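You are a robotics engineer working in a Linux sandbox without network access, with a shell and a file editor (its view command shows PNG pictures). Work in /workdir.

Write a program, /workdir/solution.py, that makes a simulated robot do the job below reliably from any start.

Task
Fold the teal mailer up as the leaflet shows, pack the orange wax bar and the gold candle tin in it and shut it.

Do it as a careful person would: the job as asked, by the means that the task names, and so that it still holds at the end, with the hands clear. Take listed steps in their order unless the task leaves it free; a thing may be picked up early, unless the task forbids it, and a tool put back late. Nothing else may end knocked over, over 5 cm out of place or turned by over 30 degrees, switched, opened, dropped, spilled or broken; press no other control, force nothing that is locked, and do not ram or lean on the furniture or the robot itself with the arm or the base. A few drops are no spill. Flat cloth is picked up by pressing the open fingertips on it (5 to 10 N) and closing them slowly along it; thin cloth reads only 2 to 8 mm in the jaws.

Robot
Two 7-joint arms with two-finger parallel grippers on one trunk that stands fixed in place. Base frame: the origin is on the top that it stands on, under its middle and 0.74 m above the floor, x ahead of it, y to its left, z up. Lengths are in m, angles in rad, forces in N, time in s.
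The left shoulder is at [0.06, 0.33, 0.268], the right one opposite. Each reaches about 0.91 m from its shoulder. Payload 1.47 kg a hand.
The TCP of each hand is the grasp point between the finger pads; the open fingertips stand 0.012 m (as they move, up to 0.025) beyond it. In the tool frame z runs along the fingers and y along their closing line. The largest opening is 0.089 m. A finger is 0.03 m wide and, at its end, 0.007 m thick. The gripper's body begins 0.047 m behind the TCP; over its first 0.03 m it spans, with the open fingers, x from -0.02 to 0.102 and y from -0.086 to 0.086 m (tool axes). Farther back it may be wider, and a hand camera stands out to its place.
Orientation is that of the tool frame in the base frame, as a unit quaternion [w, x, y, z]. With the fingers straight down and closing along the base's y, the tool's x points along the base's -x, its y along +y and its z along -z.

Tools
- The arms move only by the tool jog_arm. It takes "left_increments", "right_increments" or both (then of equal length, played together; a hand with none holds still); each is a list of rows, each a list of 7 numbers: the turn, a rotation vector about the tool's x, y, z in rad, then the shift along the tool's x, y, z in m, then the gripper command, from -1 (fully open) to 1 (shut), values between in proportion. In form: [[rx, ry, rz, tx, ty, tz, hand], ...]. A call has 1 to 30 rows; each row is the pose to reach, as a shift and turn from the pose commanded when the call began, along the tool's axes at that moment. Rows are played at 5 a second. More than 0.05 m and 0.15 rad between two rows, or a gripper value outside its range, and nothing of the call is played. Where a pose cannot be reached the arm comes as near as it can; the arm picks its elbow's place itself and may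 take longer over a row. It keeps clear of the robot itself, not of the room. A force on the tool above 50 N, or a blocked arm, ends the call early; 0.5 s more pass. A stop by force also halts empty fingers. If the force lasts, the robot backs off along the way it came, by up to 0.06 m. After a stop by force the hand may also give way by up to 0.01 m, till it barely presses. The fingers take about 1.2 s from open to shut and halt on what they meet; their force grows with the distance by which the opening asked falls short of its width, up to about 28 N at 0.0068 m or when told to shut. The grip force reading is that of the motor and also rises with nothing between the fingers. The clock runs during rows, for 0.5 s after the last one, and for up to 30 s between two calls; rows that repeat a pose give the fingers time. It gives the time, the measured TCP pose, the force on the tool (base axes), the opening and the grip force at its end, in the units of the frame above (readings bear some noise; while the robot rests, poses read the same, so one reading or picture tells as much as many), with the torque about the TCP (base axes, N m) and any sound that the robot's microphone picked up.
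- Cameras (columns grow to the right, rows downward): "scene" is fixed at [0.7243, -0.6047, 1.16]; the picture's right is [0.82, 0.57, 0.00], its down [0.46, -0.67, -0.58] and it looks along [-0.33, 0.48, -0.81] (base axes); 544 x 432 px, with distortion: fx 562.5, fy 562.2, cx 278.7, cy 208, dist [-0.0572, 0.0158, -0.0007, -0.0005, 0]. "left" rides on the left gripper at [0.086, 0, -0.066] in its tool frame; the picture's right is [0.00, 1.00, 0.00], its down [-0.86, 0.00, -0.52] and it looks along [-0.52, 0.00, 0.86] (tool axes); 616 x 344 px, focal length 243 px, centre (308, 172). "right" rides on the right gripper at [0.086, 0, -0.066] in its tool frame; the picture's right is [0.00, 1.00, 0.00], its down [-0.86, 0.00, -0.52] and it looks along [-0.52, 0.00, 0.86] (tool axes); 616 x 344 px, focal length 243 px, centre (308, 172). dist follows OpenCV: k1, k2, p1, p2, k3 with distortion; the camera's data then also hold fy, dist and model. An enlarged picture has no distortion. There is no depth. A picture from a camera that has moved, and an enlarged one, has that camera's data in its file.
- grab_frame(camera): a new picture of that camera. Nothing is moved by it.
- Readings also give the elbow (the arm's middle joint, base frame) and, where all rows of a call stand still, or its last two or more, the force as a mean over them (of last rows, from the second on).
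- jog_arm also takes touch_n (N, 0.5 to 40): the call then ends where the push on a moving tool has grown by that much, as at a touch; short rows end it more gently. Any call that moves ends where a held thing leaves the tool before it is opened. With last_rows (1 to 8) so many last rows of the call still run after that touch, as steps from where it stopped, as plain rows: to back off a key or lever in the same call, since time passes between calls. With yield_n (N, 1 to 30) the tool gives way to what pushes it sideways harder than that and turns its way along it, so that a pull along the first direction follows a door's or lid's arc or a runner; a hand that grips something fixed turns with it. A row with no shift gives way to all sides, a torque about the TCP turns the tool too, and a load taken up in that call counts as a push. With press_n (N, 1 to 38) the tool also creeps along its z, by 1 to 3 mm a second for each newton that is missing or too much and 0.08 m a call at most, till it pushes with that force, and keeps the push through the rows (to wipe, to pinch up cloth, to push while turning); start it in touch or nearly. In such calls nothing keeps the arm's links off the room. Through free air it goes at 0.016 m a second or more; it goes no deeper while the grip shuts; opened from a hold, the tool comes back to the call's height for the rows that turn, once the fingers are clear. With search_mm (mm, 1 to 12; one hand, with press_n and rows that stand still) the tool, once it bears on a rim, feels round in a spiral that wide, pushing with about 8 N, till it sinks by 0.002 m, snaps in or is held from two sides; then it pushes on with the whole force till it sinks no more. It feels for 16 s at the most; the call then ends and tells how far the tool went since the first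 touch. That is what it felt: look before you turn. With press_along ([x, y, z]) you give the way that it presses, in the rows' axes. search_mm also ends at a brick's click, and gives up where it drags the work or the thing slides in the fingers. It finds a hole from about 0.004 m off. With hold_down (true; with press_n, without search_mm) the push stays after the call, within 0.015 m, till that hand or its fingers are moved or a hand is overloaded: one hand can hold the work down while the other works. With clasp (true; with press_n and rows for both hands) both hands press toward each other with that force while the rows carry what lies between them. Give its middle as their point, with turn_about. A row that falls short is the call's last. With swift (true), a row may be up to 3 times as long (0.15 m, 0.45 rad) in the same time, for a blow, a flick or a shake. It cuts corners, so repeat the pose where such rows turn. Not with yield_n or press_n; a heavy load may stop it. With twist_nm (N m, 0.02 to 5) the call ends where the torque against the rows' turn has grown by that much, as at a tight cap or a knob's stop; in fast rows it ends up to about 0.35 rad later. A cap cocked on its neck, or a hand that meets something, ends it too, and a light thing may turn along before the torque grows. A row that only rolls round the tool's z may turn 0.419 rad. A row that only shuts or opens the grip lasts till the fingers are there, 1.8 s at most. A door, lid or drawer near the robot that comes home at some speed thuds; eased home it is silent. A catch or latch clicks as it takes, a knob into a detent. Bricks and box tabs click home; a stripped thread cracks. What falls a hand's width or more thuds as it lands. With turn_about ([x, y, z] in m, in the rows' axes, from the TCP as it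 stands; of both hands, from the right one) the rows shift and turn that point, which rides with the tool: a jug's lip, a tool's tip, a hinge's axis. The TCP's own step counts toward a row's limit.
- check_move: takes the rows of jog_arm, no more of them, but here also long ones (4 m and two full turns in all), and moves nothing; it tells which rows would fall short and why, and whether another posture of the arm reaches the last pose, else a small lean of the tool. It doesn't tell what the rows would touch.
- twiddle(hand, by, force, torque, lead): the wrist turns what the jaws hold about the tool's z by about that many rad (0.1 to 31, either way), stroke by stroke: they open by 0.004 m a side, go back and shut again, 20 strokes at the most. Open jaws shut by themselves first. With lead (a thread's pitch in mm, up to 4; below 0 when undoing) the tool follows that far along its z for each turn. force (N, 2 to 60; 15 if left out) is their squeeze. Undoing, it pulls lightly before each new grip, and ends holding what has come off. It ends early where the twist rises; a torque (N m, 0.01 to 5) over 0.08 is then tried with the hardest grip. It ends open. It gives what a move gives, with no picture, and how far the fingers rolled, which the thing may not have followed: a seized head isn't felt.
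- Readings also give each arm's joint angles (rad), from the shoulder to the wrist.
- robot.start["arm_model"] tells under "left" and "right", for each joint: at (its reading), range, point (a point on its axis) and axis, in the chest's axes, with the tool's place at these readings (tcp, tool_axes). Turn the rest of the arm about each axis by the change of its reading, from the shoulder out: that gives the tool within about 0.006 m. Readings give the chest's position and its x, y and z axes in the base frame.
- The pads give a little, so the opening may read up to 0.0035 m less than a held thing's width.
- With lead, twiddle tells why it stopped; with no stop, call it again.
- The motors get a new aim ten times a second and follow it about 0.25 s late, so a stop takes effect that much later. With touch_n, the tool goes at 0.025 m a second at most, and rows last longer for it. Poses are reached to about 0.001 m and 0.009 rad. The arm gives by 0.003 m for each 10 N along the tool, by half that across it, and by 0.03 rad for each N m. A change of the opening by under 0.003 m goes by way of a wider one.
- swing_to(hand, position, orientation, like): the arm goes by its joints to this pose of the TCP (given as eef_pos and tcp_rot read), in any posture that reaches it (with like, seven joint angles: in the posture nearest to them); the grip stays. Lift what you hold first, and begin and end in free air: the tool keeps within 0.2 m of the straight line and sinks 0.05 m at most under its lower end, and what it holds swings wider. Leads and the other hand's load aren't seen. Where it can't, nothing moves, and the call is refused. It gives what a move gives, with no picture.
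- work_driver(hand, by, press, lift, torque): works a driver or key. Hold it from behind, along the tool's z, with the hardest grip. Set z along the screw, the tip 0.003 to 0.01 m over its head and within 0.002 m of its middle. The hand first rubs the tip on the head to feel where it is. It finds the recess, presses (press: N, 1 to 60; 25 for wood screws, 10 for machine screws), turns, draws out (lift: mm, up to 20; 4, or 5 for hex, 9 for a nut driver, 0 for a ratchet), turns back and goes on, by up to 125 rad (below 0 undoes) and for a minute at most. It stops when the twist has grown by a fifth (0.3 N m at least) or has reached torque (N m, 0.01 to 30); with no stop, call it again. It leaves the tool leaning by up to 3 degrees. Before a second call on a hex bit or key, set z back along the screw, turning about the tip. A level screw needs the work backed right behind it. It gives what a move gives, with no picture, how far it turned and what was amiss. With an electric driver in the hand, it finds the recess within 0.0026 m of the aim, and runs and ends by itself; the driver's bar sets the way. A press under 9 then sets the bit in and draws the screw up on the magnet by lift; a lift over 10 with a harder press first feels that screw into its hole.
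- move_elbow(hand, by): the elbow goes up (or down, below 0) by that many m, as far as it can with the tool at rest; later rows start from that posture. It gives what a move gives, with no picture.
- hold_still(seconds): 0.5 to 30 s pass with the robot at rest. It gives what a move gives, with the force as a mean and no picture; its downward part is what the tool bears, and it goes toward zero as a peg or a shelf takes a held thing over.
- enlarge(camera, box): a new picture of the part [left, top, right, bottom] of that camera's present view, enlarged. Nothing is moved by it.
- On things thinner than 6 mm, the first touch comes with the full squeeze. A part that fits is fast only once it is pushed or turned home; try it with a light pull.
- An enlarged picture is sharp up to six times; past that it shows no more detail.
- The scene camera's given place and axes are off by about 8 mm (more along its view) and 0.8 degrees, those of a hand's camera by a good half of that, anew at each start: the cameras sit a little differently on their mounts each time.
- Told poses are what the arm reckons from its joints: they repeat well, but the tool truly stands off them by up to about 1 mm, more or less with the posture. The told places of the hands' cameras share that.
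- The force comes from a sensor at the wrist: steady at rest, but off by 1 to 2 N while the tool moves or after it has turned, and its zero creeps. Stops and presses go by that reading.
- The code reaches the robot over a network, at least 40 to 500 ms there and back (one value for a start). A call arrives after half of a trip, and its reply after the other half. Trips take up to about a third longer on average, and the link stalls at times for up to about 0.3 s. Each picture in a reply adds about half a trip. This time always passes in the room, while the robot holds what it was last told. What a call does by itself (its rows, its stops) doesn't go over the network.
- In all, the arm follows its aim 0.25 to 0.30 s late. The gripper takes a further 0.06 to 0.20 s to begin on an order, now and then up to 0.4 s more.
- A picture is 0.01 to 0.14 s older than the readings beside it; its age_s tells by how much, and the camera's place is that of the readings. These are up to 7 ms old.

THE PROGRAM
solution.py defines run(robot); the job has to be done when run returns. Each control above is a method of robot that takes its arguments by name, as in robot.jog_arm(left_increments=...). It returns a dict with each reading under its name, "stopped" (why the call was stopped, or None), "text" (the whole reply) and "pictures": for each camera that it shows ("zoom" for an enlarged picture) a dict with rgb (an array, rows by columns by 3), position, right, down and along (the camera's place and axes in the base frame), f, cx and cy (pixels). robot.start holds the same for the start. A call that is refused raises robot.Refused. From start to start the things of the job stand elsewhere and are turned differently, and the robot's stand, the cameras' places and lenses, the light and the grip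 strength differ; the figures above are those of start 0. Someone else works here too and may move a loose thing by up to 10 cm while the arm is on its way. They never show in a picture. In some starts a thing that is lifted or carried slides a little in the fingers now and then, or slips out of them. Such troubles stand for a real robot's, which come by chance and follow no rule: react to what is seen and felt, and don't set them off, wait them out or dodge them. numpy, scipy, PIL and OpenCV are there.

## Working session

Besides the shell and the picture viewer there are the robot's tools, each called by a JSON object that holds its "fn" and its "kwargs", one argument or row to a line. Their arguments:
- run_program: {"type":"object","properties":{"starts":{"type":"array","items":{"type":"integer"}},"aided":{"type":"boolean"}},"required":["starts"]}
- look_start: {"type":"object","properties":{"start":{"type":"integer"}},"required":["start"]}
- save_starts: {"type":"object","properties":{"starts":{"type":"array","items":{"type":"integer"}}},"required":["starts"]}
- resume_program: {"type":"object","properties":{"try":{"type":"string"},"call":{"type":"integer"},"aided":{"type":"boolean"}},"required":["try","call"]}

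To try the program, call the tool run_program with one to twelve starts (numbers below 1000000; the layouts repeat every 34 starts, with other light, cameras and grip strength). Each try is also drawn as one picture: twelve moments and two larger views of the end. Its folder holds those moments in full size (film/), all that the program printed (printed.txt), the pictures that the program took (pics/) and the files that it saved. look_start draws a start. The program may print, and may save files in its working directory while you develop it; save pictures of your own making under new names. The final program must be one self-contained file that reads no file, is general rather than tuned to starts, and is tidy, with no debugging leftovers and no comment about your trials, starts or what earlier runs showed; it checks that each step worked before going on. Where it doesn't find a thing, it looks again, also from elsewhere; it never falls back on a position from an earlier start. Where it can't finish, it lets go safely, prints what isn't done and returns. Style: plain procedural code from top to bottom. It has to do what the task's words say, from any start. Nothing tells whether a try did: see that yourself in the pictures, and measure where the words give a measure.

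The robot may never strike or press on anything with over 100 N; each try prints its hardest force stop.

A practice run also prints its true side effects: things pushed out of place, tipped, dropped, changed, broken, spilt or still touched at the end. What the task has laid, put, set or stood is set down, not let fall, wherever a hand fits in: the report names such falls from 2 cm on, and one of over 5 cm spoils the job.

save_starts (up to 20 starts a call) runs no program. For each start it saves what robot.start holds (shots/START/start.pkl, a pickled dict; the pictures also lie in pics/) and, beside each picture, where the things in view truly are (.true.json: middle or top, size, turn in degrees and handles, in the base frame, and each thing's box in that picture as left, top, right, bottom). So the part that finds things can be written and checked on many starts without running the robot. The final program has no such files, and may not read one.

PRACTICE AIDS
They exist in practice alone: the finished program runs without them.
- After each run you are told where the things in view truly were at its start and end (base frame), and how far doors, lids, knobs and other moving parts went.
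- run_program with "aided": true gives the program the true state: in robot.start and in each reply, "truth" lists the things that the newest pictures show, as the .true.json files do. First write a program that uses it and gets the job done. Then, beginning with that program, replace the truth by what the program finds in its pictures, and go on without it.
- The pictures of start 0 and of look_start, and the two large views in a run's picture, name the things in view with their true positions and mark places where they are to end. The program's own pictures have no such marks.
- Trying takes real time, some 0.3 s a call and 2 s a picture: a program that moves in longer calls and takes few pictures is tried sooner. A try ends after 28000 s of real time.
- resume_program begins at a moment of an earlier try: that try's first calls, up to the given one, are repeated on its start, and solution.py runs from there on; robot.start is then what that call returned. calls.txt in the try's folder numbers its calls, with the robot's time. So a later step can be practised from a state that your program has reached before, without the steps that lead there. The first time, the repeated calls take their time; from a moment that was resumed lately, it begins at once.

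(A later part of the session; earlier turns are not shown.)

{"fn": "run_program", "kwargs": {
  "starts": [3,13,14,17,24,10],
  "aided": true
}}

```text
start 3: the program ran to its end; ended at 30 s after 18 calls; force stops 1, the hardest at 50 N; side effects: post box is still touched; picture: runs/056_start3/film.png
truly, at the start (base frame, m): teal mailer middle [0.203, -0.082, 0.002], turned 89.0 degrees; orange wax bar middle [0.259, 0.335, 0.009], turned -96.0 degrees; teal mailer inside top [0.199, -0.082, 0.003], turned 89.0 degrees; gold candle tin middle [0.138, 0.22, 0.01], turned 99.0 degrees; teal mailer front wall middle [0.291, -0.084, 0.002], turned to 0.0 degrees (shut 90.0, open 0.0); teal mailer left front ear middle [0.288, -0.204, 0.002], turned to -0.0 degrees (shut 90.0, open 0.0); teal mailer right front ear middle [0.292, 0.036, 0.002], turned to -0.0 degrees (shut 90.0, open 0.0); teal mailer right inner wall middle [0.207, 0.117, 0.002], turned to 0.0 degrees (shut 90.0, open 0.0); teal mailer left outer wall middle [0.201, -0.212, 0.002], turned to 0.0 degrees (shut 90.0, open 0.0); teal mailer right outer wall middle [0.206, 0.048, 0.002], turned to -0.0 degrees (shut 90.0, open 0.0); teal mailer left wall top middle [0.2, -0.247, 0.002], turned to 0.0 degrees (shut 90.0, open 0.0); teal mailer right wall top middle [0.206, 0.082, 0.002], turned to 0.0 degrees (shut 90.0, open 0.0); teal mailer left inner wall middle [0.2, -0.282, 0.002], turned to 0.0 degrees (shut 90.0, open 0.0)
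truly, at the end (base frame, m): teal mailer middle [0.204, -0.092, 0.002], turned 89.0 degrees; orange wax bar middle [0.259, 0.335, 0.009], turned -96.0 degrees; teal mailer inside top [0.2, -0.092, 0.003], turned 89.0 degrees; gold candle tin middle [0.138, 0.22, 0.01], turned 99.0 degrees; teal mailer front wall middle [0.292, -0.094, 0.002], turned to 0.1 degrees (shut 90.0, open 0.0); teal mailer back wall middle [0.116, -0.09, 0.002], turned to -0.0 degrees (shut 90.0, open 0.0); teal mailer right outer wall middle [0.207, 0.038, 0.002], turned to 0.1 degrees (shut 90.0, open 0.0); teal mailer right front ear middle [0.293, 0.026, 0.002], turned to 0.0 degrees (shut 90.0, open 0.0); teal mailer right back ear middle [0.12, 0.03, 0.002], turned to 0.0 degrees (shut 90.0, open 0.0); teal mailer right wall top middle [0.208, 0.073, 0.002], turned to -0.0 degrees (shut 90.0, open 0.0); teal mailer left outer wall middle [0.201, -0.222, 0.002], turned to 0.0 degrees (shut 90.0, open 0.0); teal mailer left front ear middle [0.288, -0.214, 0.002], turned to 0.0 degrees (shut 90.0, open 0.0); teal mailer left back ear middle [0.115, -0.21, 0.002], turned to 0.0 degrees (shut 90.0, open 0.0); teal mailer lid middle [0.03, -0.088, 0.002], turned to 0.0 degrees (shut 90.0, open 0.0); teal mailer right inner wall middle [0.208, 0.107, 0.002], turned to -0.0 degrees (shut 90.0, open 0.0); teal mailer left wall top middle [0.2, -0.257, 0.002], turned to -0.0 degrees (shut 90.0, open 0.0)
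truly, parts that move: teal mailer front wall turns from 90 (shut) to 0 (open) degrees: 0 at the start, 0 to 0.1 on the way, 0.1 at the end; teal mailer left front ear turns from 90 (shut) to 0 (open) degrees: -0 at the start, -0 to -0 on the way, 0 at the end; teal mailer right front ear turns from 90 (shut) to 0 (open) degrees: -0 at the start, -0 to -0 on the way, 0 at the end; teal mailer right inner wall turns from 90 (shut) to 0 (open) degrees: 0 at the start, 0 to 0 on the way, -0 at the end; teal mailer left outer wall turns from 90 (shut) to 0 (open) degrees: 0 at the start, 0 to 0 on the way, 0 at the end; teal mailer right outer wall turns from 90 (shut) to 0 (open) degrees: -0 at the start, -0 to 0.1 on the way, 0.1 at the end; teal mailer left wall top turns from 90 (shut) to 0 (open) degrees: 0 at the start, 0 to 0 on the way, -0 at the end; teal mailer right wall top turns from 90 (shut) to 0 (open) degrees: 0 at the start, 0 to 0 on the way, -0 at the end

start 13: the program did not end by itself; ended at 21363 s after 25932 calls; force stops 0; side effects: none; picture: runs/056_start13/film.png
truly, at the start (base frame, m): teal mailer middle [0.182, -0.13, 0.002], turned 60.0 degrees; orange wax bar middle [0.078, 0.227, 0.009], turned -34.0 degrees; teal mailer inside top [0.179, -0.128, 0.003], turned 60.0 degrees; gold candle tin middle [0.229, 0.197, 0.01], turned 6.0 degrees; teal mailer right front ear middle [0.317, -0.07, 0.002], turned to -0.0 degrees (shut 90.0, open 0.0); teal mailer front wall middle [0.258, -0.174, 0.002], turned to 0.0 degrees (shut 90.0, open 0.0); teal mailer right inner wall middle [0.282, 0.042, 0.002], turned to 0.0 degrees (shut 90.0, open 0.0); teal mailer right outer wall middle [0.247, -0.018, 0.002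], turned to -0.0 degrees (shut 90.0, open 0.0); teal mailer right wall top middle [0.265, 0.013, 0.002], turned to 0.0 degrees (shut 90.0, open 0.0); teal mailer left front ear middle [0.197, -0.277, 0.002], turned to -0.0 degrees (shut 90.0, open 0.0); teal mailer left outer wall middle [0.117, -0.243, 0.002], turned to 0.0 degrees (shut 90.0, open 0.0); teal mailer right back ear middle [0.167, 0.017, 0.002], turned to 0.0 degrees (shut 90.0, open 0.0); teal mailer back wall middle [0.106, -0.086, 0.002], turned to -0.0 degrees (shut 90.0, open 0.0); teal mailer left wall top middle [0.1, -0.273, 0.002], turned to 0.0 degrees (shut 90.0, open 0.0)
truly, at the end (base frame, m): teal mailer middle [0.237, -0.157, 0.002], turned 91.0 degrees; orange wax bar middle [0.078, 0.227, 0.009], turned -34.0 degrees; teal mailer inside top [0.233, -0.157, 0.003], turned 91.0 degrees; gold candle tin middle [0.229, 0.197, 0.01], turned 6.0 degrees; teal mailer right lid wing middle [0.169, -0.047, 0.119], turned to -3.7 degrees (shut 90.0, open 0.0); teal mailer right outer wall middle [0.236, -0.058, 0.033], turned to 89.6 degrees (shut 90.0, open 0.0); teal mailer right wall top middle [0.236, -0.061, 0.065], turned to 80.6 degrees (shut 90.0, open 0.0); teal mailer lid middle [0.171, -0.157, 0.119], turned to 3.1 degrees (shut 90.0, open 0.0); teal mailer back wall middle [0.177, -0.157, 0.033], turned to 84.2 degrees (shut 90.0, open 0.0); teal mailer tuck flap middle [0.168, -0.157, 0.202], turned to 1.4 degrees (shut 90.0, open 0.0); teal mailer front wall middle [0.293, -0.156, 0.033], turned to 90.0 degrees (shut 90.0, open 0.0)
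truly, parts that move: teal mailer right front ear turns from 90 (shut) to 0 (open) degrees: -0 at the start, -27.8 to 150.1 on the way, 89.5 at the end; teal mailer front wall turns from 90 (shut) to 0 (open) degrees: 0 at the start, 0 to 146.5 on the way, 90 at the end; teal mailer right inner wall turns from 90 (shut) to 0 (open) degrees: 0 at the start, 0 to 109.7 on the way, 98.6 at the end; teal mailer right outer wall turns from 90 (shut) to 0 (open) degrees: -0 at the start, -0 to 90.4 on the way, 89.6 at the end; teal mailer right wall top turns from 90 (shut) to 0 (open) degrees: 0 at the start, 0 to 90.5 on the way, 80.6 at the end; teal mailer left front ear turns from 90 (shut) to 0 (open) degrees: -0 at the start, -27.8 to 150.6 on the way, 89.5 at the end; teal mailer left outer wall turns from 90 (shut) to 0 (open) degrees: 0 at the start, -0.5 to 90.4 on the way, 89.5 at the end; teal mailer right back ear turns from 90 (shut) to 0 (open) degrees: 0 at the start, -27.3 to 142 on the way, 89.5 at the end

start 14: the program ran to its end; ended at 499 s after 294 calls; force stops 0; side effects: none; picture: runs/056_start14/film.png
truly, at the start (base frame, m): teal mailer middle [0.183, -0.141, 0.002], turned 102.0 degrees; orange wax bar middle [0.199, 0.263, 0.009], turned 49.0 degrees; teal mailer inside top [0.179, -0.142, 0.003], turned 102.0 degrees; gold candle tin middle [0.305, 0.139, 0.01], turned 160.0 degrees; teal mailer left front ear middle [0.293, -0.24, 0.002], turned to -0.0 degrees (shut 90.0, open 0.0); teal mailer front wall middle [0.269, -0.123, 0.002], turned to 0.0 degrees (shut 90.0, open 0.0); teal mailer left outer wall middle [0.211, -0.268, 0.002], turned to 0.0 degrees (shut 90.0, open 0.0); teal mailer left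 wall top middle [0.218, -0.303, 0.002], turned to 0.0 degrees (shut 90.0, open 0.0); teal mailer left inner wall middle [0.225, -0.336, 0.002], turned to 0.0 degrees (shut 90.0, open 0.0); teal mailer right front ear middle [0.242, -0.006, 0.002], turned to -0.0 degrees (shut 90.0, open 0.0); teal mailer right inner wall middle [0.141, 0.053, 0.002], turned to 0.0 degrees (shut 90.0, open 0.0); teal mailer right wall top middle [0.148, 0.02, 0.002], turned to 0.0 degrees (shut 90.0, open 0.0); teal mailer right outer wall middle [0.156, -0.014, 0.002], turned to -0.0 degrees (shut 90.0, open 0.0); teal mailer left back ear middle [0.124, -0.277, 0.002], turned to 0.0 degrees (shut 90.0, open 0.0); teal mailer back wall middle [0.097, -0.16, 0.002], turned to -0.0 degrees (shut 90.0, open 0.0)
truly, at the end (base frame, m): teal mailer right wall top middle [0.302, 0.06, 0.065], turned to 80.8 degrees (shut 90.0, open 0.0); teal mailer left wall top middle [0.292, -0.13, 0.065], turned to 87.2 degrees (shut 90.0, open 0.0); teal mailer right outer wall middle [0.302, 0.063, 0.033], turned to 89.6 degrees (shut 90.0, open 0.0); teal mailer right inner wall middle [0.301, 0.056, 0.035], turned to 98.5 degrees (shut 90.0, open 0.0); teal mailer left outer wall middle [0.292, -0.133, 0.033], turned to 89.6 degrees (shut 90.0, open 0.0); teal mailer left lid wing middle [0.292, -0.122, 0.039], turned to 89.1 degrees (shut 90.0, open 0.0); teal mailer left inner wall middle [0.292, -0.126, 0.034], turned to 92.2 degrees (shut 90.0, open 0.0); teal mailer lid middle [0.297, -0.035, 0.062], turned to 91.2 degrees (shut 90.0, open 0.0); teal mailer front wall middle [0.354, -0.038, 0.033], turned to 89.1 degrees (shut 90.0, open 0.0); teal mailer tuck flap middle [0.351, -0.038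, 0.032], turned to 88.4 degrees (shut 90.0, open 0.0); teal mailer back wall middle [0.241, -0.032, 0.033], turned to 91.2 degrees (shut 90.0, open 0.0); thumb nut middle [0.243, -0.515, 0.008], turned -90.0 degrees; vent pipe middle [0.158, -0.522, 0.039], turned -90.0 degrees; pipe rack middle [0.158, -0.55, 0.01], turned 90.0 degrees
truly, parts that move: teal mailer left front ear turns from 90 (shut) to 0 (open) degrees: -0 at the start, -10.8 to 149 on the way, 89.5 at the end; teal mailer front wall turns from 90 (shut) to 0 (open) degrees: 0 at the start, 0 to 140.1 on the way, 89.1 at the end; teal mailer left outer wall turns from 90 (shut) to 0 (open) degrees: 0 at the start, -0.2 to 90.4 on the way, 89.6 at the end; teal mailer left wall top turns from 90 (shut) to 0 (open) degrees: 0 at the start, 0 to 95.6 on the way, 87.2 at the end; teal mailer left inner wall turns from 90 (shut) to 0 (open) degrees: 0 at the start, 0 to 108.9 on the way, 92.2 at the end; teal mailer right front ear turns from 90 (shut) to 0 (open) degrees: -0 at the start, -10.8 to 150.2 on the way, 89.5 at the end; teal mailer right inner wall turns from 90 (shut) to 0 (open) degrees: 0 at the start, 0 to 109.3 on the way, 98.5 at the end; teal mailer right wall top turns from 90 (shut) to 0 (open) degrees: 0 at the start, 0 to 93.3 on the way, 80.8 at the end

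start 17: the program ran to its end; ended at 555 s after 272 calls; force stops 0; side effects: none; picture: runs/056_start17/film.png
truly, at the start (base frame, m): teal mailer middle [0.291, -0.129, 0.002], turned 93.0 degrees; orange wax bar middle [0.157, 0.147, 0.009], turned -35.0 degrees; teal mailer inside top [0.287, -0.129, 0.003], turned 93.0 degrees; gold candle tin middle [0.177, 0.261, 0.01], turned 143.0 degrees; teal mailer front wall middle [0.379, -0.125, 0.002], turned to 0.0 degrees (shut 90.0, open 0.0); teal mailer right front ear middle [0.372, -0.005, 0.002], turned to -0.0 degrees (shut 90.0, open 0.0); teal mailer right inner wall middle [0.282, 0.07, 0.002], turned to 0.0 degrees (shut 90.0, open 0.0); teal mailer left front ear middle [0.383, -0.245, 0.002], turned to -0.0 degrees (shut 90.0, open 0.0); teal mailer right wall top middle [0.284, 0.036, 0.002], turned to 0.0 degrees (shut 90.0, open 0.0); teal mailer right outer wall middle [0.285, 0.001, 0.002], turned to -0.0 degrees (shut 90.0, open 0.0); teal mailer left outer wall middle [0.297, -0.259, 0.002], turned to 0.0 degrees (shut 90.0, open 0.0); teal mailer left wall top middle [0.299, -0.294, 0.002], turned to 0.0 degrees (shut 90.0, open 0.0); teal mailer left inner wall middle [0.3, -0.328, 0.002], turned to 0.0 degrees (shut 90.0, open 0.0); teal mailer back wall middle [0.203, -0.133, 0.002], turned to -0.0 degrees (shut 90.0, open 0.0); teal mailer right back ear middle [0.199, -0.013, 0.002], turned to 0.0 degrees (shut 90.0, open 0.0); teal mailer left back ear middle [0.21, -0.253, 0.002], turned to 0.0 degrees (shut 90.0, open 0.0)
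truly, at the end (base frame, m): teal mailer middle [0.336, -0.157, 0.002], turned 91.0 degrees; orange wax bar middle [0.153, 0.087, 0.009], turned -20.0 degrees; teal mailer inside top [0.332, -0.157, 0.003], turned 91.0 degrees; gold candle tin middle [0.177, 0.261, 0.01], turned 143.0 degrees; teal mailer tuck flap middle [0.272, -0.158, 0.202], turned to 1.3 degrees (shut 90.0, open 0.0); teal mailer left lid wing middle [0.275, -0.268, 0.12], turned to 0.0 degrees (shut 90.0, open 0.0); teal mailer left wall top middle [0.338, -0.252, 0.065], turned to 84.5 degrees (shut 90.0, open 0.0); teal mailer lid middle [0.273, -0.158, 0.119], turned to 2.7 degrees (shut 90.0, open 0.0); teal mailer front wall middle [0.393, -0.156, 0.033], turned to 89.9 degrees (shut 90.0, open 0.0); teal mailer left inner wall middle [0.338, -0.248, 0.034], turned to 94.8 degrees (shut 90.0, open 0.0); teal mailer left outer wall middle [0.338, -0.255, 0.033], turned to 89.6 degrees (shut 90.0, open 0.0); teal mailer left back ear middle [0.304, -0.253, 0.034], turned to 89.5 degrees (shut 90.0, open 0.0); teal mailer right wall top middle [0.334, -0.062, 0.065], turned to 82.4 degrees (shut 90.0, open 0.0); teal mailer right lid wing middle [0.271, -0.048, 0.12], turned to -1.3 degrees (shut 90.0, open 0.0)
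truly, parts that move: teal mailer front wall turns from 90 (shut) to 0 (open) degrees: 0 at the start, 0 to 140.3 on the way, 89.9 at the end; teal mailer right front ear turns from 90 (shut) to 0 (open) degrees: -0 at the start, -11.2 to 149.6 on the way, 89.5 at the end; teal mailer right inner wall turns from 90 (shut) to 0 (open) degrees: 0 at the start, 0 to 109 on the way, 96.9 at the end; teal mailer left front ear turns from 90 (shut) to 0 (open) degrees: -0 at the start, -11.2 to 148 on the way, 89.5 at the end; teal mailer right wall top turns from 90 (shut) to 0 (open) degrees: 0 at the start, 0 to 95.5 on the way, 82.4 at the end; teal mailer right outer wall turns from 90 (shut) to 0 (open) degrees: -0 at the start, -0.1 to 90.4 on the way, 89.6 at the end; teal mailer left outer wall turns from 90 (shut) to 0 (open) degrees: 0 at the start, -0.3 to 90.2 on the way, 89.6 at the end; teal mailer left wall top turns from 90 (shut) to 0 (open) degrees: 0 at the start, 0 to 97.8 on the way, 84.5 at the end

start 24: the program ran to its end; ended at 23 s after 16 calls; force stops 1, the hardest at 50 N; side effects: none; picture: runs/056_start24/film.png
truly, at the start (base frame, m): teal mailer middle [0.213, -0.022, 0.002], turned 66.0 degrees; orange wax bar middle [0.218, 0.345, 0.009], turned 177.0 degrees; teal mailer inside top [0.21, -0.02, 0.003], turned 66.0 degrees; gold candle tin middle [0.204, 0.224, 0.01], turned 43.0 degrees; teal mailer right front ear middle [0.341, 0.054, 0.002], turned to -0.0 degrees (shut 90.0, open 0.0); teal mailer front wall middle [0.294, -0.057, 0.002], turned to 0.0 degrees (shut 90.0, open 0.0); teal mailer right outer wall middle [0.265, 0.097, 0.002], turned to -0.0 degrees (shut 90.0, open 0.0);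 teal mailer right wall top middle [0.279, 0.129, 0.002], turned to 0.0 degrees (shut 90.0, open 0.0); teal mailer right inner wall middle [0.293, 0.161, 0.002], turned to 0.0 degrees (shut 90.0, open 0.0); teal mailer left front ear middle [0.245, -0.166, 0.002], turned to -0.0 degrees (shut 90.0, open 0.0); teal mailer right back ear middle [0.182, 0.123, 0.002], turned to 0.0 degrees (shut 90.0, open 0.0); teal mailer back wall middle [0.133, 0.013, 0.002], turned to -0.0 degrees (shut 90.0, open 0.0); teal mailer left outer wall middle [0.161, -0.141, 0.002], turned to 0.0 degrees (shut 90.0, open 0.0)
truly, at the end (base frame, m): teal mailer middle [0.214, -0.03, 0.002], turned 66.0 degrees; orange wax bar middle [0.218, 0.345, 0.009], turned 177.0 degrees; teal mailer inside top [0.21, -0.029, 0.003], turned 66.0 degrees; gold candle tin middle [0.204, 0.224, 0.01], turned 43.0 degrees; teal mailer back wall middle [0.133, 0.005, 0.002], turned to 0.0 degrees (shut 90.0, open 0.0); teal mailer right outer wall middle [0.266, 0.089, 0.002], turned to 0.0 degrees (shut 90.0, open 0.0); teal mailer front wall middle [0.294, -0.066, 0.002], turned to 0.0 degrees (shut 90.0, open 0.0); teal mailer right back ear middle [0.183, 0.114, 0.002], turned to 0.0 degrees (shut 90.0, open 0.0); teal mailer right front ear middle [0.342, 0.044, 0.002], turned to 0.0 degrees (shut 90.0, open 0.0); teal mailer right wall top middle [0.28, 0.12, 0.002], turned to -0.0 degrees (shut 90.0, open 0.0); teal mailer left outer wall middle [0.162, -0.149, 0.002], turned to 0.0 degrees (shut 90.0, open 0.0); teal mailer lid middle [0.054, 0.04, 0.002], turned to -0.0 degrees (shut 90.0, open 0.0); teal mailer left back ear middle [0.086, -0.105, 0.002], turned to 0.1 degrees (shut 90.0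, open 0.0); teal mailer right inner wall middle [0.294, 0.152, 0.002], turned to -0.0 degrees (shut 90.0, open 0.0); teal mailer left front ear middle [0.245, -0.175, 0.002], turned to -0.0 degrees (shut 90.0, open 0.0); teal mailer right lid wing middle [0.098, 0.141, 0.002], turned to 0.0 degrees (shut 90.0, open 0.0)
truly, parts that move: teal mailer right front ear turns from 90 (shut) to 0 (open) degrees: -0 at the start, -0 to -0 on the way, 0 at the end; teal mailer front wall turns from 90 (shut) to 0 (open) degrees: 0 at the start, 0 to 0 on the way, 0 at the end; teal mailer right outer wall turns from 90 (shut) to 0 (open) degrees: -0 at the start, -0 to -0 on the way, 0 at the end; teal mailer right wall top turns from 90 (shut) to 0 (open) degrees: 0 at the start, 0 to 0 on the way, -0 at the end; teal mailer right inner wall turns from 90 (shut) to 0 (open) degrees: 0 at the start, 0 to 0 on the way, -0 at the end; teal mailer left front ear turns from 90 (shut) to 0 (open) degrees: -0 at the start, -0 to -0 on the way, -0 at the end; teal mailer right back ear turns from 90 (shut) to 0 (open) degrees: 0 at the start, 0 to 0 on the way, 0 at the end; teal mailer back wall turns from 90 (shut) to 0 (open) degrees: -0 at the start, -0 to -0 on the way, 0 at the end

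start 10: the program ran to its end; ended at 30 s after 18 calls; force stops 1, the hardest at 50 N; side effects: post box is still touched; picture: runs/056_start10/film.png
truly, at the start (base frame, m): teal mailer middle [0.263, -0.04, 0.002], turned 102.0 degrees; orange wax bar middle [0.346, 0.266, 0.009], turned 85.0 degrees; teal mailer inside top [0.259, -0.04, 0.003], turned 102.0 degrees; gold candle tin middle [0.101, 0.129, 0.01], turned -174.0 degrees; teal mailer left front ear middle [0.373, -0.139, 0.002], turned to -0.0 degrees (shut 90.0, open 0.0); teal mailer front wall middle [0.349, -0.021, 0.002], turned to 0.0 degrees (shut 90.0, open 0.0); teal mailer right front ear middle [0.323, 0.096, 0.002], turned to -0.0 degrees (shut 90.0, open 0.0); teal mailer left outer wall middle [0.29, -0.167, 0.002], turned to 0.0 degrees (shut 90.0, open 0.0); teal mailer right inner wall middle [0.222, 0.155, 0.002], turned to 0.0 degrees (shut 90.0, open 0.0); teal mailer left wall top middle [0.297, -0.201, 0.002], turned to 0.0 degrees (shut 90.0, open 0.0); teal mailer right wall top middle [0.229, 0.122, 0.002], turned to 0.0 degrees (shut 90.0, open 0.0); teal mailer left inner wall middle [0.304, -0.234, 0.002], turned to 0.0 degrees (shut 90.0, open 0.0); teal mailer right outer wall middle [0.236, 0.088, 0.002], turned to -0.0 degrees (shut 90.0, open 0.0); teal mailer left back ear middle [0.203, -0.175, 0.002], turned to 0.0 degrees (shut 90.0, open 0.0); teal mailer back wall middle [0.177, -0.058, 0.002], turned to -0.0 degrees (shut 90.0, open 0.0); teal mailer right back ear middle [0.154, 0.06, 0.002], turned to 0.0 degrees (shut 90.0, open 0.0)
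truly, at the end (base frame, m): teal mailer middle [0.264, -0.056, 0.002], turned 102.0 degrees; orange wax bar middle [0.346, 0.266, 0.009], turned 85.0 degrees; teal mailer inside top [0.261, -0.056, 0.003], turned 102.0 degrees; gold candle tin middle [0.101, 0.129, 0.01], turned -174.0 degrees; teal mailer front wall middle [0.35, -0.038, 0.002], turned to 0.1 degrees (shut 90.0, open 0.0); teal mailer back wall middle [0.178, -0.073, 0.002], turned to 0.0 degrees (shut 90.0, open 0.0); teal mailer right outer wall middle [0.238, 0.072, 0.002], turned to 0.1 degrees (shut 90.0, open 0.0); teal mailer right front ear middle [0.325, 0.079, 0.002], turned to 0.0 degrees (shut 90.0, open 0.0); teal mailer right back ear middle [0.156, 0.045, 0.002], turned to 0.0 degrees (shut 90.0, open 0.0); teal mailer right wall top middle [0.231, 0.106, 0.002], turned to -0.0 degrees (shut 90.0, open 0.0); teal mailer left outer wall middle [0.29, -0.183, 0.002], turned to 0.2 degrees (shut 90.0, open 0.0); teal mailer left front ear middle [0.373, -0.156, 0.002], turned to 0.0 degrees (shut 90.0, open 0.0); teal mailer left back ear middle [0.204, -0.191, 0.002], turned to 0.0 degrees (shut 90.0, open 0.0); teal mailer right inner wall middle [0.225, 0.139, 0.002], turned to -0.0 degrees (shut 90.0, open 0.0); teal mailer lid middle [0.093, -0.091, 0.002], turned to -0.0 degrees (shut 90.0, open 0.0); teal mailer left wall top middle [0.297, -0.217, 0.002], turned to 0.0 degrees (shut 90.0, open 0.0)
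truly, parts that move: teal mailer left front ear turns from 90 (shut) to 0 (open) degrees: -0 at the start, -0 to -0 on the way, 0 at the end; teal mailer front wall turns from 90 (shut) to 0 (open) degrees: 0 at the start, 0 to 0.1 on the way, 0.1 at the end; teal mailer right front ear turns from 90 (shut) to 0 (open) degrees: -0 at the start, -0 to -0 on the way, 0 at the end; teal mailer left outer wall turns from 90 (shut) to 0 (open) degrees: 0 at the start, 0 to 0.2 on the way, 0.2 at the end; teal mailer right inner wall turns from 90 (shut) to 0 (open) degrees: 0 at the start, 0 to 0 on the way, -0 at the end; teal mailer left wall top turns from 90 (shut) to 0 (open) degrees: 0 at the start, 0 to 0 on the way, 0 at the end; teal mailer right wall top turns from 90 (shut) to 0 (open) degrees: 0 at the start, 0 to 0 on the way, -0 at the end; teal mailer left inner wall turns from 90 (shut) to 0 (open) degrees: 0 at the start, 0 to 0 on the way, 0 at the end
```

```bash
cd /workdir; ls -la runs/056_start13 | head -20; for s in 3 24 10; do echo "## $s"; cut -c1-230 runs/056_start$s/say.txt; done; head -c 30000 runs/056_start13/say.txt | grep -nE '==|!!|FAILED|check' | head -60 | cut -c1-250
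```

```text
total 142576
drwxr-xr-x  4 agent agent      4096 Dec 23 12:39 .
drwxr-xr-x 65 agent agent      4096 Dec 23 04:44 ..
-rw-r--r--  1 agent agent    598329 Jan  1  1970 calls.txt
drwxr-xr-x  2 agent agent      4096 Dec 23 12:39 film
-rw-r--r--  1 agent agent   1059422 Jan  1  1970 film.png
-rw-r--r--  1 agent agent    128202 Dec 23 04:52 fits.pkl
-rw-r--r--  1 agent agent 140492735 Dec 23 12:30 log.jsonl
drwxr-xr-x  2 agent agent      4096 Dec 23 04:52 pics
-rw-r--r--  1 agent agent         0 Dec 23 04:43 printed.txt
-rw-r--r--  1 agent agent   3568930 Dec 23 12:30 say.txt
-rw-r--r--  1 agent agent     58270 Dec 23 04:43 solution.py
-rw-r--r--  1 agent agent      4357 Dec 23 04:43 stage0.pkl
-rw-r--r--  1 agent agent      4748 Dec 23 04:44 stage1.pkl
-rw-r--r--  1 agent agent      4793 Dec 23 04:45 stage2.pkl
-rw-r--r--  1 agent agent      4641 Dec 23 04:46 stage3.pkl
-rw-r--r--  1 agent agent      4703 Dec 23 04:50 stage4.pkl
-rw-r--r--  1 agent agent      4793 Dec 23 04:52 stage5.pkl
## 3
== 0 survey call 0 edge None 
1 4s survey swing_to right | M(203 -82 2 89 0) bar(259 335 9 -96 0) tin(138 220 10 99 0) 
2 5s survey R |  
3 9s survey swing_to left |  
4 10s survey L |  
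5 11s survey L R |  
8 16s survey L R |  
10   fit 0.92 (204.7 -82.9 89.0) d(5 5 -1) err(1.7 -0.9 -0.0) 
== 1 raise_front_wall call 10 edge 403.0 M(203 -82 2 89 0) bar(259 335 9 -96 0) tin(138 220 10 99 0)
11 20s raise_front_ swing_to right |  
12 23s drag_to_edge swing_to left |  
13 25s drag_to_edge L |  
14 26s drag_to_edge L |  
FAILED RuntimeError('a move ended early: stopped in row 7 (left hand): the force on the tool passed its limit at 50 N (the readings are from after the stop); the commanded pose is now the measured one')
## 24
== 0 survey call 0 edge None 
1 4s survey swing_to right | M(213 -22 2 66 0) bar(218 345 9 177 0) tin(204 224 10 43 0) 
2 7s survey swing_to left |  
3 8s survey L R |  
6 12s survey L R |  
8   fit 0.87 (213.7 -21.6 66.1) d(4 -2 -1) err(0.7 0.4 0.1) 
== 1 raise_front_wall call 8 edge 350.0 M(213 -22 2 66 0) bar(218 345 9 177 0) tin(204 224 10 43 0)
9 16s raise_front_ swing_to right |  
10 18s drag_to_edge swing_to left |  
11 20s drag_to_edge L |  
12 21s drag_to_edge L |  
FAILED RuntimeError('a move ended early: stopped in row 8 (left hand): the force on the tool passed its limit at 50 N (the readings are from after the stop); the commanded pose is now the measured one')
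## 10
== 0 survey call 0 edge None 
1 4s survey swing_to right | M(263 -40 2 102 0) bar(346 266 9 85 0) tin(101 129 10 -174 0) 
2 5s survey R |  
3 10s survey swing_to left |  
4 11s survey L Fl(1 -7 -2) |  
5 12s survey L Fl(1 -7 -2) R |  
8 16s survey L R |  
10   fit 0.93 (263.5 -39.0 101.8) d(1 -4 -0) err(0.5 1.0 -0.2) 
== 1 raise_front_wall call 10 edge 403.0 M(263 -40 2 102 0) bar(346 266 9 85 0) tin(101 129 10 -174 0)
11 20s raise_front_ swing_to right |  
12 23s drag_to_edge swing_to left |  
13 25s drag_to_edge L Fl(-7 0 -2) |  
14 26s drag_to_edge L Fl(-7 1 -2) |  
FAILED RuntimeError('a move ended early: stopped in row 10 (left hand): the force on the tool passed its limit at 50 N (the readings are from after the stop); the commanded pose is now the measured one')
1:== 0 survey call 0 edge None 
9:== 1 raise_front_wall call 10 edge 303.0 M(182 -130 2 60 0) bar(78 227 9 -34 0) tin(229 197 10 6 0)
29:   check front 85 (0 -350 -912)
30:== 2 raise_back_wall call 32 edge 303.0 F=86 fe-=-11 fe+=-11 M(237 -140 2 61 0) bar(78 227 9 -34 0) tin(229 197 10 6 0)
48:   check back 35 (0 -582 -946)
63:   check back 85 (0 -492 -1015 -1296 -1272)
65:== 3 fold_all_ears call 70 edge 303.0 F=85 B=86 fe-=-11 fe+=-11 be-=-12 be+=-12 w+=-4 M(248 -133 2 92 0) bar(78 227 9 -34 0) tin(229 197 10 6 0)
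80:   check fe- 87 (0 -6 -111)
83:   check be- 83 (0 -45 -85)
102:   check fe+ 87 (0 -2 -95)
106:   check be+ 83 (0 -70 -150)
107:== 4 roll_both_side_walls call 115 edge 303.0 F=89 B=76 fe-=87 fe+=87 be-=84 be+=82 w+=-4 M(267 -112 2 70 0) bar(78 227 9 -34 0) tin(229 197 10 6 0)
125:135 258s roll_side_wa L e(-1 -0 5) Fl(3 -3 10) | o+=90 t+=81 i+=99 !!['click, click']
145:157 292s roll_side_wa R e(1 0 5) Fr(-1 5 15) | t-=88 i-=92 !!['click, click']
148:== 5 pack_goods call 159 edge 303.0 F=90 B=84 fe-=90 fe+=90 be-=90 be+=90 o-=90 t-=88 i-=92 o+=90 t+=81 i+=99 lid=3 w+=-4 M(270 -136 2 90 0) bar(78 227 9 -34 0) tin(229 197 10 6 0)
162:172 315s pick_up Fl(0 -7 -1) R e(-10 -9 2) |  !!["row 12 (row 12: the arm would meet the robot's body; short by 0.015 m and 0.035 rad)"]
164:174 316s pick_up Fl(0 -7 -2) R e(-10 -8 46) |  !!["row 1 (row 1: the arm would meet the robot's body; short by 0.009 m and 0.017 rad)"]
165:175 317s pick_up Fl(0 -7 -1) R e(-10 -8 46) |  !!["row 1 (row 1: the arm would meet the robot's body; short by 0.01 m and 0.017 rad)"]
166:176 318s pick_up Fl(0 -7 -2) R e(-10 -8 46) |  !!["row 1 (row 1: the arm would meet the robot's body; short by 0.01 m and 0.017 rad)"]
167:177 318s pick_up Fl(0 -7 -1) R e(-10 -8 46) |  !!["row 1 (row 1: the arm would meet the robot's body; short by 0.01 m and 0.017 rad)"]
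168:178 319s pick_up Fl(0 -7 -1) R e(-10 -8 46) |  !!["row 1 (row 1: the arm would meet the robot's body; short by 0.01 m and 0.017 rad)"]
169:179 320s pick_up Fl(0 -7 -1) R e(-10 -8 46) |  !!["row 1 (row 1: the arm would meet the robot's body; short by 0.01 m and 0.017 rad)"]
170:180 321s pick_up Fl(-0 -7 -1) R e(-10 -8 46) |  !!["row 1 (row 1: the arm would meet the robot's body; short by 0.01 m and 0.017 rad)"]
171:181 322s pick_up Fl(0 -7 -1) R e(-10 -8 46) |  !!["row 1 (row 1: the arm would meet the robot's body; short by 0.01 m and 0.017 rad)"]
172:182 322s pick_up Fl(-0 -7 -2) R e(-10 -8 46) |  !!["row 1 (row 1: the arm would meet the robot's body; short by 0.01 m and 0.017 rad)"]
173:183 323s pick_up Fl(0 -7 -1) R e(-10 -8 46) |  !!["row 1 (row 1: the arm would meet the robot's body; short by 0.01 m and 0.017 rad)"]
174:184 324s pick_up Fl(-0 -7 -2) R e(-10 -8 46) |  !!["row 1 (row 1: the arm would meet the robot's body; short by 0.01 m and 0.017 rad)"]
175:185 325s pick_up Fl(-0 -7 -1) R e(-10 -8 46) |  !!["row 1 (row 1: the arm would meet the robot's body; short by 0.01 m and 0.017 rad)"]
176:186 326s pick_up Fl(0 -7 -1) R e(-10 -8 46) |  !!["row 1 (row 1: the arm would meet the robot's body; short by 0.01 m and 0.017 rad)"]
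177:187 327s pick_up Fl(-0 -7 -2) R e(-10 -8 46) |  !!["row 1 (row 1: the arm would meet the robot's body; short by 0.01 m and 0.017 rad)"]
178:188 327s pick_up Fl(-0 -7 -2) R e(-10 -8 46) |  !!["row 1 (row 1: the arm would meet the robot's body; short by 0.01 m and 0.017 rad)"]
179:189 328s pick_up Fl(0 -7 -2) R e(-10 -8 46) |  !!["row 1 (row 1: the arm would meet the robot's body; short by 0.01 m and 0.017 rad)"]
180:190 329s pick_up Fl(0 -7 -2) R e(-10 -8 46) |  !!["row 1 (row 1: the arm would meet the robot's body; short by 0.01 m and 0.017 rad)"]
181:191 330s pick_up Fl(0 -7 -2) R e(-10 -8 46) |  !!["row 1 (row 1: the arm would meet the robot's body; short by 0.01 m and 0.017 rad)"]
182:192 331s pick_up Fl(0 -7 -2) R e(-10 -8 46) |  !!["row 1 (row 1: the arm would meet the robot's body; short by 0.01 m and 0.017 rad)"]
183:193 331s pick_up Fl(-0 -7 -1) R e(-10 -8 46) |  !!["row 1 (row 1: the arm would meet the robot's body; short by 0.01 m and 0.017 rad)"]
184:194 332s pick_up Fl(0 -7 -2) R e(-10 -8 46) |  !!["row 1 (row 1: the arm would meet the robot's body; short by 0.01 m and 0.017 rad)"]
185:195 333s pick_up Fl(-0 -7 -1) R e(-10 -8 46) |  !!["row 1 (row 1: the arm would meet the robot's body; short by 0.01 m and 0.017 rad)"]
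186:196 334s pick_up Fl(0 -7 -1) R e(-10 -8 46) |  !!["row 1 (row 1: the arm would meet the robot's body; short by 0.01 m and 0.017 rad)"]
187:197 335s pick_up Fl(0 -7 -2) R e(-10 -8 46) |  !!["row 1 (row 1: the arm would meet the robot's body; short by 0.01 m and 0.017 rad)"]
188:198 336s pick_up Fl(0 -7 -1) R e(-10 -8 46) |  !!["row 1 (row 1: the arm would meet the robot's body; short by 0.01 m and 0.017 rad)"]
189:199 336s pick_up Fl(0 -7 -2) R e(-10 -8 46) |  !!["row 1 (row 1: the arm would meet the robot's body; short by 0.01 m and 0.017 rad)"]
190:200 337s pick_up Fl(0 -7 -1) R e(-10 -8 46) |  !!["row 1 (row 1: the arm would meet the robot's body; short by 0.01 m and 0.017 rad)"]
191:201 338s pick_up Fl(0 -7 -2) R e(-10 -8 46) |  !!["row 1 (row 1: the arm would meet the robot's body; short by 0.01 m and 0.017 rad)"]
192:202 339s pick_up Fl(0 -7 -2) R e(-10 -8 46) |  !!["row 1 (row 1: the arm would meet the robot's body; short by 0.01 m and 0.017 rad)"]
193:203 340s pick_up Fl(0 -7 -1) R e(-10 -8 46) |  !!["row 1 (row 1: the arm would meet the robot's body; short by 0.01 m and 0.017 rad)"]
194:204 340s pick_up Fl(0 -7 -1) R e(-10 -8 46) |  !!["row 1 (row 1: the arm would meet the robot's body; short by 0.01 m and 0.017 rad)"]
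195:205 341s pick_up Fl(0 -7 -1) R e(-10 -8 46) |  !!["row 1 (row 1: the arm would meet the robot's body; short by 0.01 m and 0.017 rad)"]
196:206 342s pick_up Fl(0 -7 -1) R e(-10 -8 46) |  !!["row 1 (row 1: the arm would meet the robot's body; short by 0.01 m and 0.017 rad)"]
197:207 343s pick_up Fl(0 -7 -2) R e(-10 -8 46) |  !!["row 1 (row 1: the arm would meet the robot's body; short by 0.01 m and 0.017 rad)"]
198:208 344s pick_up Fl(0 -7 -2) R e(-10 -8 46) |  !!["row 1 (row 1: the arm would meet the robot's body; short by 0.01 m and 0.017 rad)"]
199:209 344s pick_up Fl(-0 -7 -2) R e(-10 -8 46) |  !!["row 1 (row 1: the arm would meet the robot's body; short by 0.01 m and 0.017 rad)"]
200:210 345s pick_up Fl(0 -7 -2) R e(-10 -8 46) |  !!["row 1 (row 1: the arm would meet the robot's body; short by 0.01 m and 0.017 rad)"]
201:211 346s pick_up Fl(0 -7 -2) R e(-10 -8 46) |  !!["row 1 (row 1: the arm would meet the robot's body; short by 0.01 m and 0.017 rad)"]
202:212 347s pick_up Fl(0 -7 -1) R e(-10 -8 46) |  !!["row 1 (row 1: the arm would meet the robot's body; short by 0.01 m and 0.017 rad)"]
203:213 348s pick_up Fl(0 -7 -2) R e(-10 -8 46) |  !!["row 1 (row 1: the arm would meet the robot's body; short by 0.01 m and 0.017 rad)"]
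204:214 348s pick_up Fl(0 -7 -1) R e(-10 -8 46) |  !!["row 1 (row 1: the arm would meet the robot's body; short by 0.01 m and 0.017 rad)"]
205:215 349s pick_up Fl(0 -7 -2) R e(-10 -8 46) |  !!["row 1 (row 1: the arm would meet the robot's body; short by 0.01 m and 0.017 rad)"]
206:216 350s pick_up Fl(0 -7 -1) R e(-10 -8 46) |  !!["row 1 (row 1: the arm would meet the robot's body; short by 0.01 m and 0.017 rad)"]
207:217 351s pick_up Fl(0 -7 -1) R e(-10 -8 46) |  !!["row 1 (row 1: the arm would meet the robot's body; short by 0.01 m and 0.017 rad)"]
```

```bash
cd /workdir && head -n 200 runs/056_start13/log.jsonl > /tmp/l && mv /tmp/l runs/056_start13/log.jsonl; head -n 166 runs/056_start13/say.txt > /tmp/s && mv /tmp/s runs/056_start13/say.txt
ls -la --time-style=+%T runs/056_start14/stage* runs/056_start17/stage* runs/056_start17/say.txt runs/056_start10/say.txt| awk '{print $6,$7}'; nproc
python - <<'P'
import json
for s in (3,24,10):
    for l in open(f'runs/056_start{s}/log.jsonl'):
        d=json.loads(l)
        if d['name']=='jog_arm' and d['n']>=11:
            r=d['r']; a=d['args']['left_increments']
            print(s,d['n'],len(a),[round(x*1000) for x in a[-1][3:6]],r['left_eef_pos'],r['left_force'],r['left_torque'],r['left_finger_gap'],r['left_joint angles'],r['stopped'] and r['stopped'][:30])
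P
tail -n 22 runs/056_start13/say.txt | cut -c1-220
```

```text
04:44:20 runs/056_start10/say.txt
04:43:59 runs/056_start14/stage0.pkl
04:44:15 runs/056_start14/stage1.pkl
04:45:29 runs/056_start14/stage2.pkl
04:47:33 runs/056_start14/stage3.pkl
04:50:32 runs/056_start14/stage4.pkl
04:52:31 runs/056_start14/stage5.pkl
04:53:38 runs/056_start14/stage6.pkl
04:55:39 runs/056_start14/stage7.pkl
04:56:08 runs/056_start14/stage8.pkl
04:55:44 runs/056_start17/say.txt
04:43:45 runs/056_start17/stage0.pkl
04:44:02 runs/056_start17/stage1.pkl
04:45:04 runs/056_start17/stage2.pkl
04:46:51 runs/056_start17/stage3.pkl
04:50:19 runs/056_start17/stage4.pkl
04:52:29 runs/056_start17/stage5.pkl
2
3 13 1 [0, 0, 0] [0.2046, -0.0465, 0.1137] [-0.3, 0.3, 0.2] [-0.04, -0.05, 0.0] 0.0 [1.023, -0.044, 0.182, 2.45, 0.012, 0.733, 1.541] None
3 14 3 [0, 0, 80] [0.2046, -0.0461, 0.0344] [-0.6, 0.3, 0.0] [-0.03, -0.09, 0.0] 0.0 [1.018, 0.166, 0.18, 2.494, -0.063, 0.485, 1.597] None
3 15 19 [-41, 114, 3] [0.205, -0.07, 0.0275] [-0.4, 1.7, 2.6] [-0.05, -0.01, 0.0] 0.0 [1.1, 0.241, 0.119, 2.414, -0.059, 0.489, 1.614] stopped in row 7 (left hand): 
24 11 1 [0, 0, 0] [0.2132, 0.0298, 0.1138] [-1.6, 0.8, 0.2] [-0.11, -0.27, -0.03] 0.0 [0.578, -0.302, 0.536, 2.67, 0.225, 0.742, 1.276] None
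24 12 3 [0, 0, 80] [0.2134, 0.0293, 0.0345] [-1.8, 1.0, 0.2] [-0.12, -0.3, -0.03] 0.0 [0.499, -0.01, 0.604, 2.726, 0.014, 0.424, 1.438] None
24 13 25 [-58, 160, 3] [0.2139, 0.0019, 0.0273] [-1.4, 1.1, 1.0] [-0.12, -0.33, -0.04] 0.0 [0.522, 0.103, 0.588, 2.635, -0.14, 0.428, 1.585] stopped in row 8 (left hand): 
10 13 1 [0, 0, 0] [0.2636, 0.012, 0.1138] [1.1, -6.7, -1.9] [1.1, 0.19, -0.02] 0.0 [0.733, -0.127, 0.267, 2.538, 0.054, 0.728, 1.307] None
10 14 3 [0, 0, 80] [0.264, 0.0117, 0.0347] [0.8, -6.9, -1.7] [1.13, 0.15, -0.02] 0.0 [0.721, 0.103, 0.271, 2.583, -0.056, 0.461, 1.389] None
10 15 25 [-58, 160, 3] [0.2631, -0.031, 0.0274] [0.1, -7.0, -0.2] [1.09, 0.16, -0.02] 0.0 [0.778, 0.222, 0.267, 2.449, -0.126, 0.487, 1.497] stopped in row 10 (left hand):
157 292s roll_side_wa R e(1 0 5) Fr(-1 5 15) | t-=88 i-=92 !!['click, click']
158 294s roll_side_wa R |  
159 295s roll_side_wa swing_to right |  
== 5 pack_goods call 159 edge 303.0 F=90 B=84 fe-=90 fe+=90 be-=90 be+=90 o-=90 t-=88 i-=92 o+=90 t+=81 i+=99 lid=3 w+=-4 M(270 -136 2 90 0) bar(78 227 9 -34 0) tin(229 197 10 6 0)
160 297s slide_to L g2.7 R | M(237 -157 2 90 0) 
162   fit 0.75 (236.3 -154.3 89.4) d(-1 1 -1) err(-0.7 2.7 -0.6) lid=8 back=81
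163 299s let_go L |  
164 300s let_go L |  
165 303s pack_goods L Fl(0 -7 -1) R |  
166 305s find_goods swing_to left |  
167 306s find_goods L Fl(0 -7 -1) |  
168   see wax bar  (75 230 149) true(78 227 9 146)
168   see candle tin  None true(229 197 10 6)
   grasp right heading -31 lean 28
169 309s pick_up L Fl(0 -7 -1) |  
170 311s pick_up swing_to right |  
171 312s pick_up Fl(0 -7 -1) R |  
172 315s pick_up Fl(0 -7 -1) R e(-10 -9 2) |  !!["row 12 (row 12: the arm would meet the robot's body; short by 0.015 m and 0.035 rad)"]
173   see wax bar  (76 229 146) true(78 227 9 146)
174 316s pick_up Fl(0 -7 -2) R e(-10 -8 46) |  !!["row 1 (row 1: the arm would meet the robot's body; short by 0.009 m and 0.017 rad)"]
175 317s pick_up Fl(0 -7 -1) R e(-10 -8 46) |  !!["row 1 (row 1: the arm would meet the robot's body; short by 0.01 m and 0.017 rad)"]
176 318s pick_up Fl(0 -7 -2) R e(-10 -8 46) |  !!["row 1 (row 1: the arm would meet the robot's body; short by 0.01 m and 0.017 rad)"]
```

```bash
cd /workdir && grep -E '==|!!|FAILED|check|see|grasp' runs/056_start14/say.txt | cut -c1-200; echo; sed -n '/== 5/,$p' runs/056_start17/say.txt | grep -v '|  $' | cut -c1-220 | head -70
```

```text
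== 0 survey call 0 edge None 
== 1 raise_front_wall call 10 edge 351.0 M(183 -141 2 102 0) bar(199 263 9 49 0) tin(305 139 10 160 0)
   check front 85 (0 -426 -825)
== 2 raise_back_wall call 39 edge 351.0 F=82 M(286 -140 2 102 0) bar(199 263 9 49 0) tin(305 139 10 160 0)
   check back 35 (0 -640 -949)
   check back 85 (0 -556 -1205 -1348 -1296)
== 3 fold_all_ears call 88 edge 351.0 F=82 B=87 be-=-12 be+=-12 w+=-3 M(296 -133 2 92 0) bar(199 263 9 49 0) tin(305 139 10 160 0)
   check fe- 87 (0 -7 -110)
   check be- 83 (0 -43 -82)
   check fe+ 87 (0 -3 -93)
   check be+ 83 (0 -63 -130)
== 4 roll_both_side_walls call 131 edge 351.0 F=90 B=82 fe-=86 fe+=88 be-=83 be+=84 w+=-4 M(316 -111 2 70 0) bar(199 263 9 49 0) tin(305 140 10 162 0)
150 278s roll_side_wa L e(-2 0 6) Fl(3 3 10) | t+=81 i+=98 !!['click, click']
172 313s roll_side_wa R e(1 -1 5) Fr(0 6 14) | t-=88 i-=92 !!['click, click']
== 5 pack_goods call 174 edge 351.0 F=90 B=85 fe-=90 fe+=90 be-=90 be+=90 o-=90 t-=87 i-=92 o+=90 t+=81 i+=98 lid=3 w+=-4 M(318 -135 2 90 0) bar(199 263 9 49 0) tin(305 140 10 162 0)
184   see wax bar  (197 262 48) true(199 263 9 49)
184   see candle tin  None true(305 140 10 162)
   grasp right heading 18 lean 28
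189   see wax bar  (199 264 48) true(199 263 9 49)
194   see wax bar (30,) None true(289 44 36 0)
199 354s put_in R e(-0 -0 12) g42.0 | bar(279 -189 20 3 10) !!['STOP stopped in row 5 (right hand): the force on the tool changed by as muc']
205   see candle tin  None true(305 140 10 162)
207   see candle tin  None true(305 140 10 162)
209   see candle tin  (303 141 15) true(305 140 10 162)
   grasp left heading -30 lean 12
214   see candle tin  (302 141 30) true(305 140 10 162)
219   see candle tin (30,) None true(292 44 40 11)
224 386s put_in L g53.6 | tin(286 -124 16 -169 7) !!['STOP stopped in row 7 (left hand): the force on the tool changed by as much']
== 6 fold_wings_and_flap call 227 edge 351.0 F=90 B=85 fe-=90 fe+=90 be-=90 be+=90 o-=90 t-=87 i-=92 o+=90 t+=81 i+=98 lid=3 w+=-4 M(286 -156 2 90 0) bar(279 -192 12 0 0) tin(286 -125 13 -170 0)
   check w+ 89 (0 -39 -57)
   check w- 89 (0 -49 -118)
   check flap 57 (0 -84 -386)
== 7 shut_lid call 278 edge 351.0 F=90 B=85 fe-=90 fe+=90 be-=90 be+=90 o-=90 t-=87 i-=92 o+=90 t+=81 i+=98 lid=3 w-=88 w+=89 tk=57 M(289 -37 2 90 0) bar(283 -73 12 0 0) tin(290 -5 13 -170 0)
286 487s shut_lid L | lid=67 tk=105 M(291 -36 2 89 0) bar(285 -72 12 -1 0) tin(293 -5 13 -171 0) !!['STOP stopped in row 2 (left hand): the held thing left the tool; the comman']
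   check lid 90 (0 -65 -215 -618)
== END call 294 F=89 B=91 fe-=90 fe+=90 be-=90 be+=90 o-=90 t-=87 i-=92 o+=90 t+=81 i+=98 lid=91 w-=89 w+=89 tk=88 M(297 -35 2 87 0) bar(289 -71 12 -3 0) tin(299 -4 13 -173 0)

== 5 pack_goods call 160 edge 401.0 F=90 B=86 fe-=90 fe+=90 be-=90 be+=90 o-=90 t-=84 i-=95 o+=90 t+=82 i+=97 lid=3 M(367 -135 2 90 0) bar(157 147 9 -35 0) tin(177 261 10 143 0)
161 308s slide_to L g2.9 R | M(336 -157 2 91 0) 
163   fit 0.87 (334.6 -155.3 90.0) d(-0 -0 -0) err(-1.4 1.7 -1.0) lid=6 back=83
169   see wax bar  (155 146 147) true(157 147 9 145)
169   see candle tin  (173 260 3) true(177 261 10 143)
   grasp right heading -33 lean 12
174   see wax bar  (154 146 144) true(157 147 9 145)
175 330s pick_up R e(1 -0 4) g87.1 Fr(-4 0 8) | bar(146 89 8 -40 0) 
176 335s pick_up R e(1 -0 3) g23.6 | bar(171 121 8 -30 0) 
177 337s pick_up R e(1 -1 3) | bar(154 87 8 -21 0) 
182   see wax bar  (150 86 162) true(153 87 9 160)
182   see candle tin  None true(177 261 10 143)
   grasp right heading 132 lean 12
187   see wax bar  None true(153 87 9 160)
192   see wax bar  (150 86 162) true(153 87 9 160)
192   see candle tin  (173 260 0) true(177 261 10 143)
   grasp right heading 132 lean 12
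197   see wax bar  None true(153 87 9 160)
202   see wax bar  (150 86 162) true(153 87 9 160)
202   see candle tin  (174 260 0) true(177 261 10 143)
   grasp right heading 132 lean 12
207   see wax bar  None true(153 87 9 160)
212   see wax bar  (150 86 162) true(153 87 9 160)
212   see candle tin  None true(177 261 10 143)
   grasp right heading 132 lean 12
217   see wax bar  None true(153 87 9 160)
222   see wax bar  (150 85 160) true(153 87 9 160)
222   see candle tin  (174 260 0) true(177 261 10 143)
   grasp right heading 130 lean 12
227   see wax bar  None true(153 87 9 160)
232   see wax bar  (150 86 162) true(153 87 9 160)
232   see candle tin  (174 261 0) true(177 261 10 143)
   grasp right heading 132 lean 12
237   see wax bar  None true(153 87 9 160)
242   see wax bar  (150 86 162) true(153 87 9 160)
242   see candle tin  (174 260 0) true(177 261 10 143)
   grasp right heading 132 lean 12
247   see wax bar  None true(153 87 9 160)
252   see wax bar  (151 86 162) true(153 87 9 160)
252   see candle tin  None true(177 261 10 143)
   grasp right heading 132 lean 12
257   see wax bar  None true(153 87 9 160)
262   see wax bar  (150 86 162) true(153 87 9 160)
262   see candle tin  None true(177 261 10 143)
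   grasp right heading 132 lean 12
267   see wax bar  None true(153 87 9 160)
FAILED RuntimeError('the wax bar could not be brought into the mailer')
```

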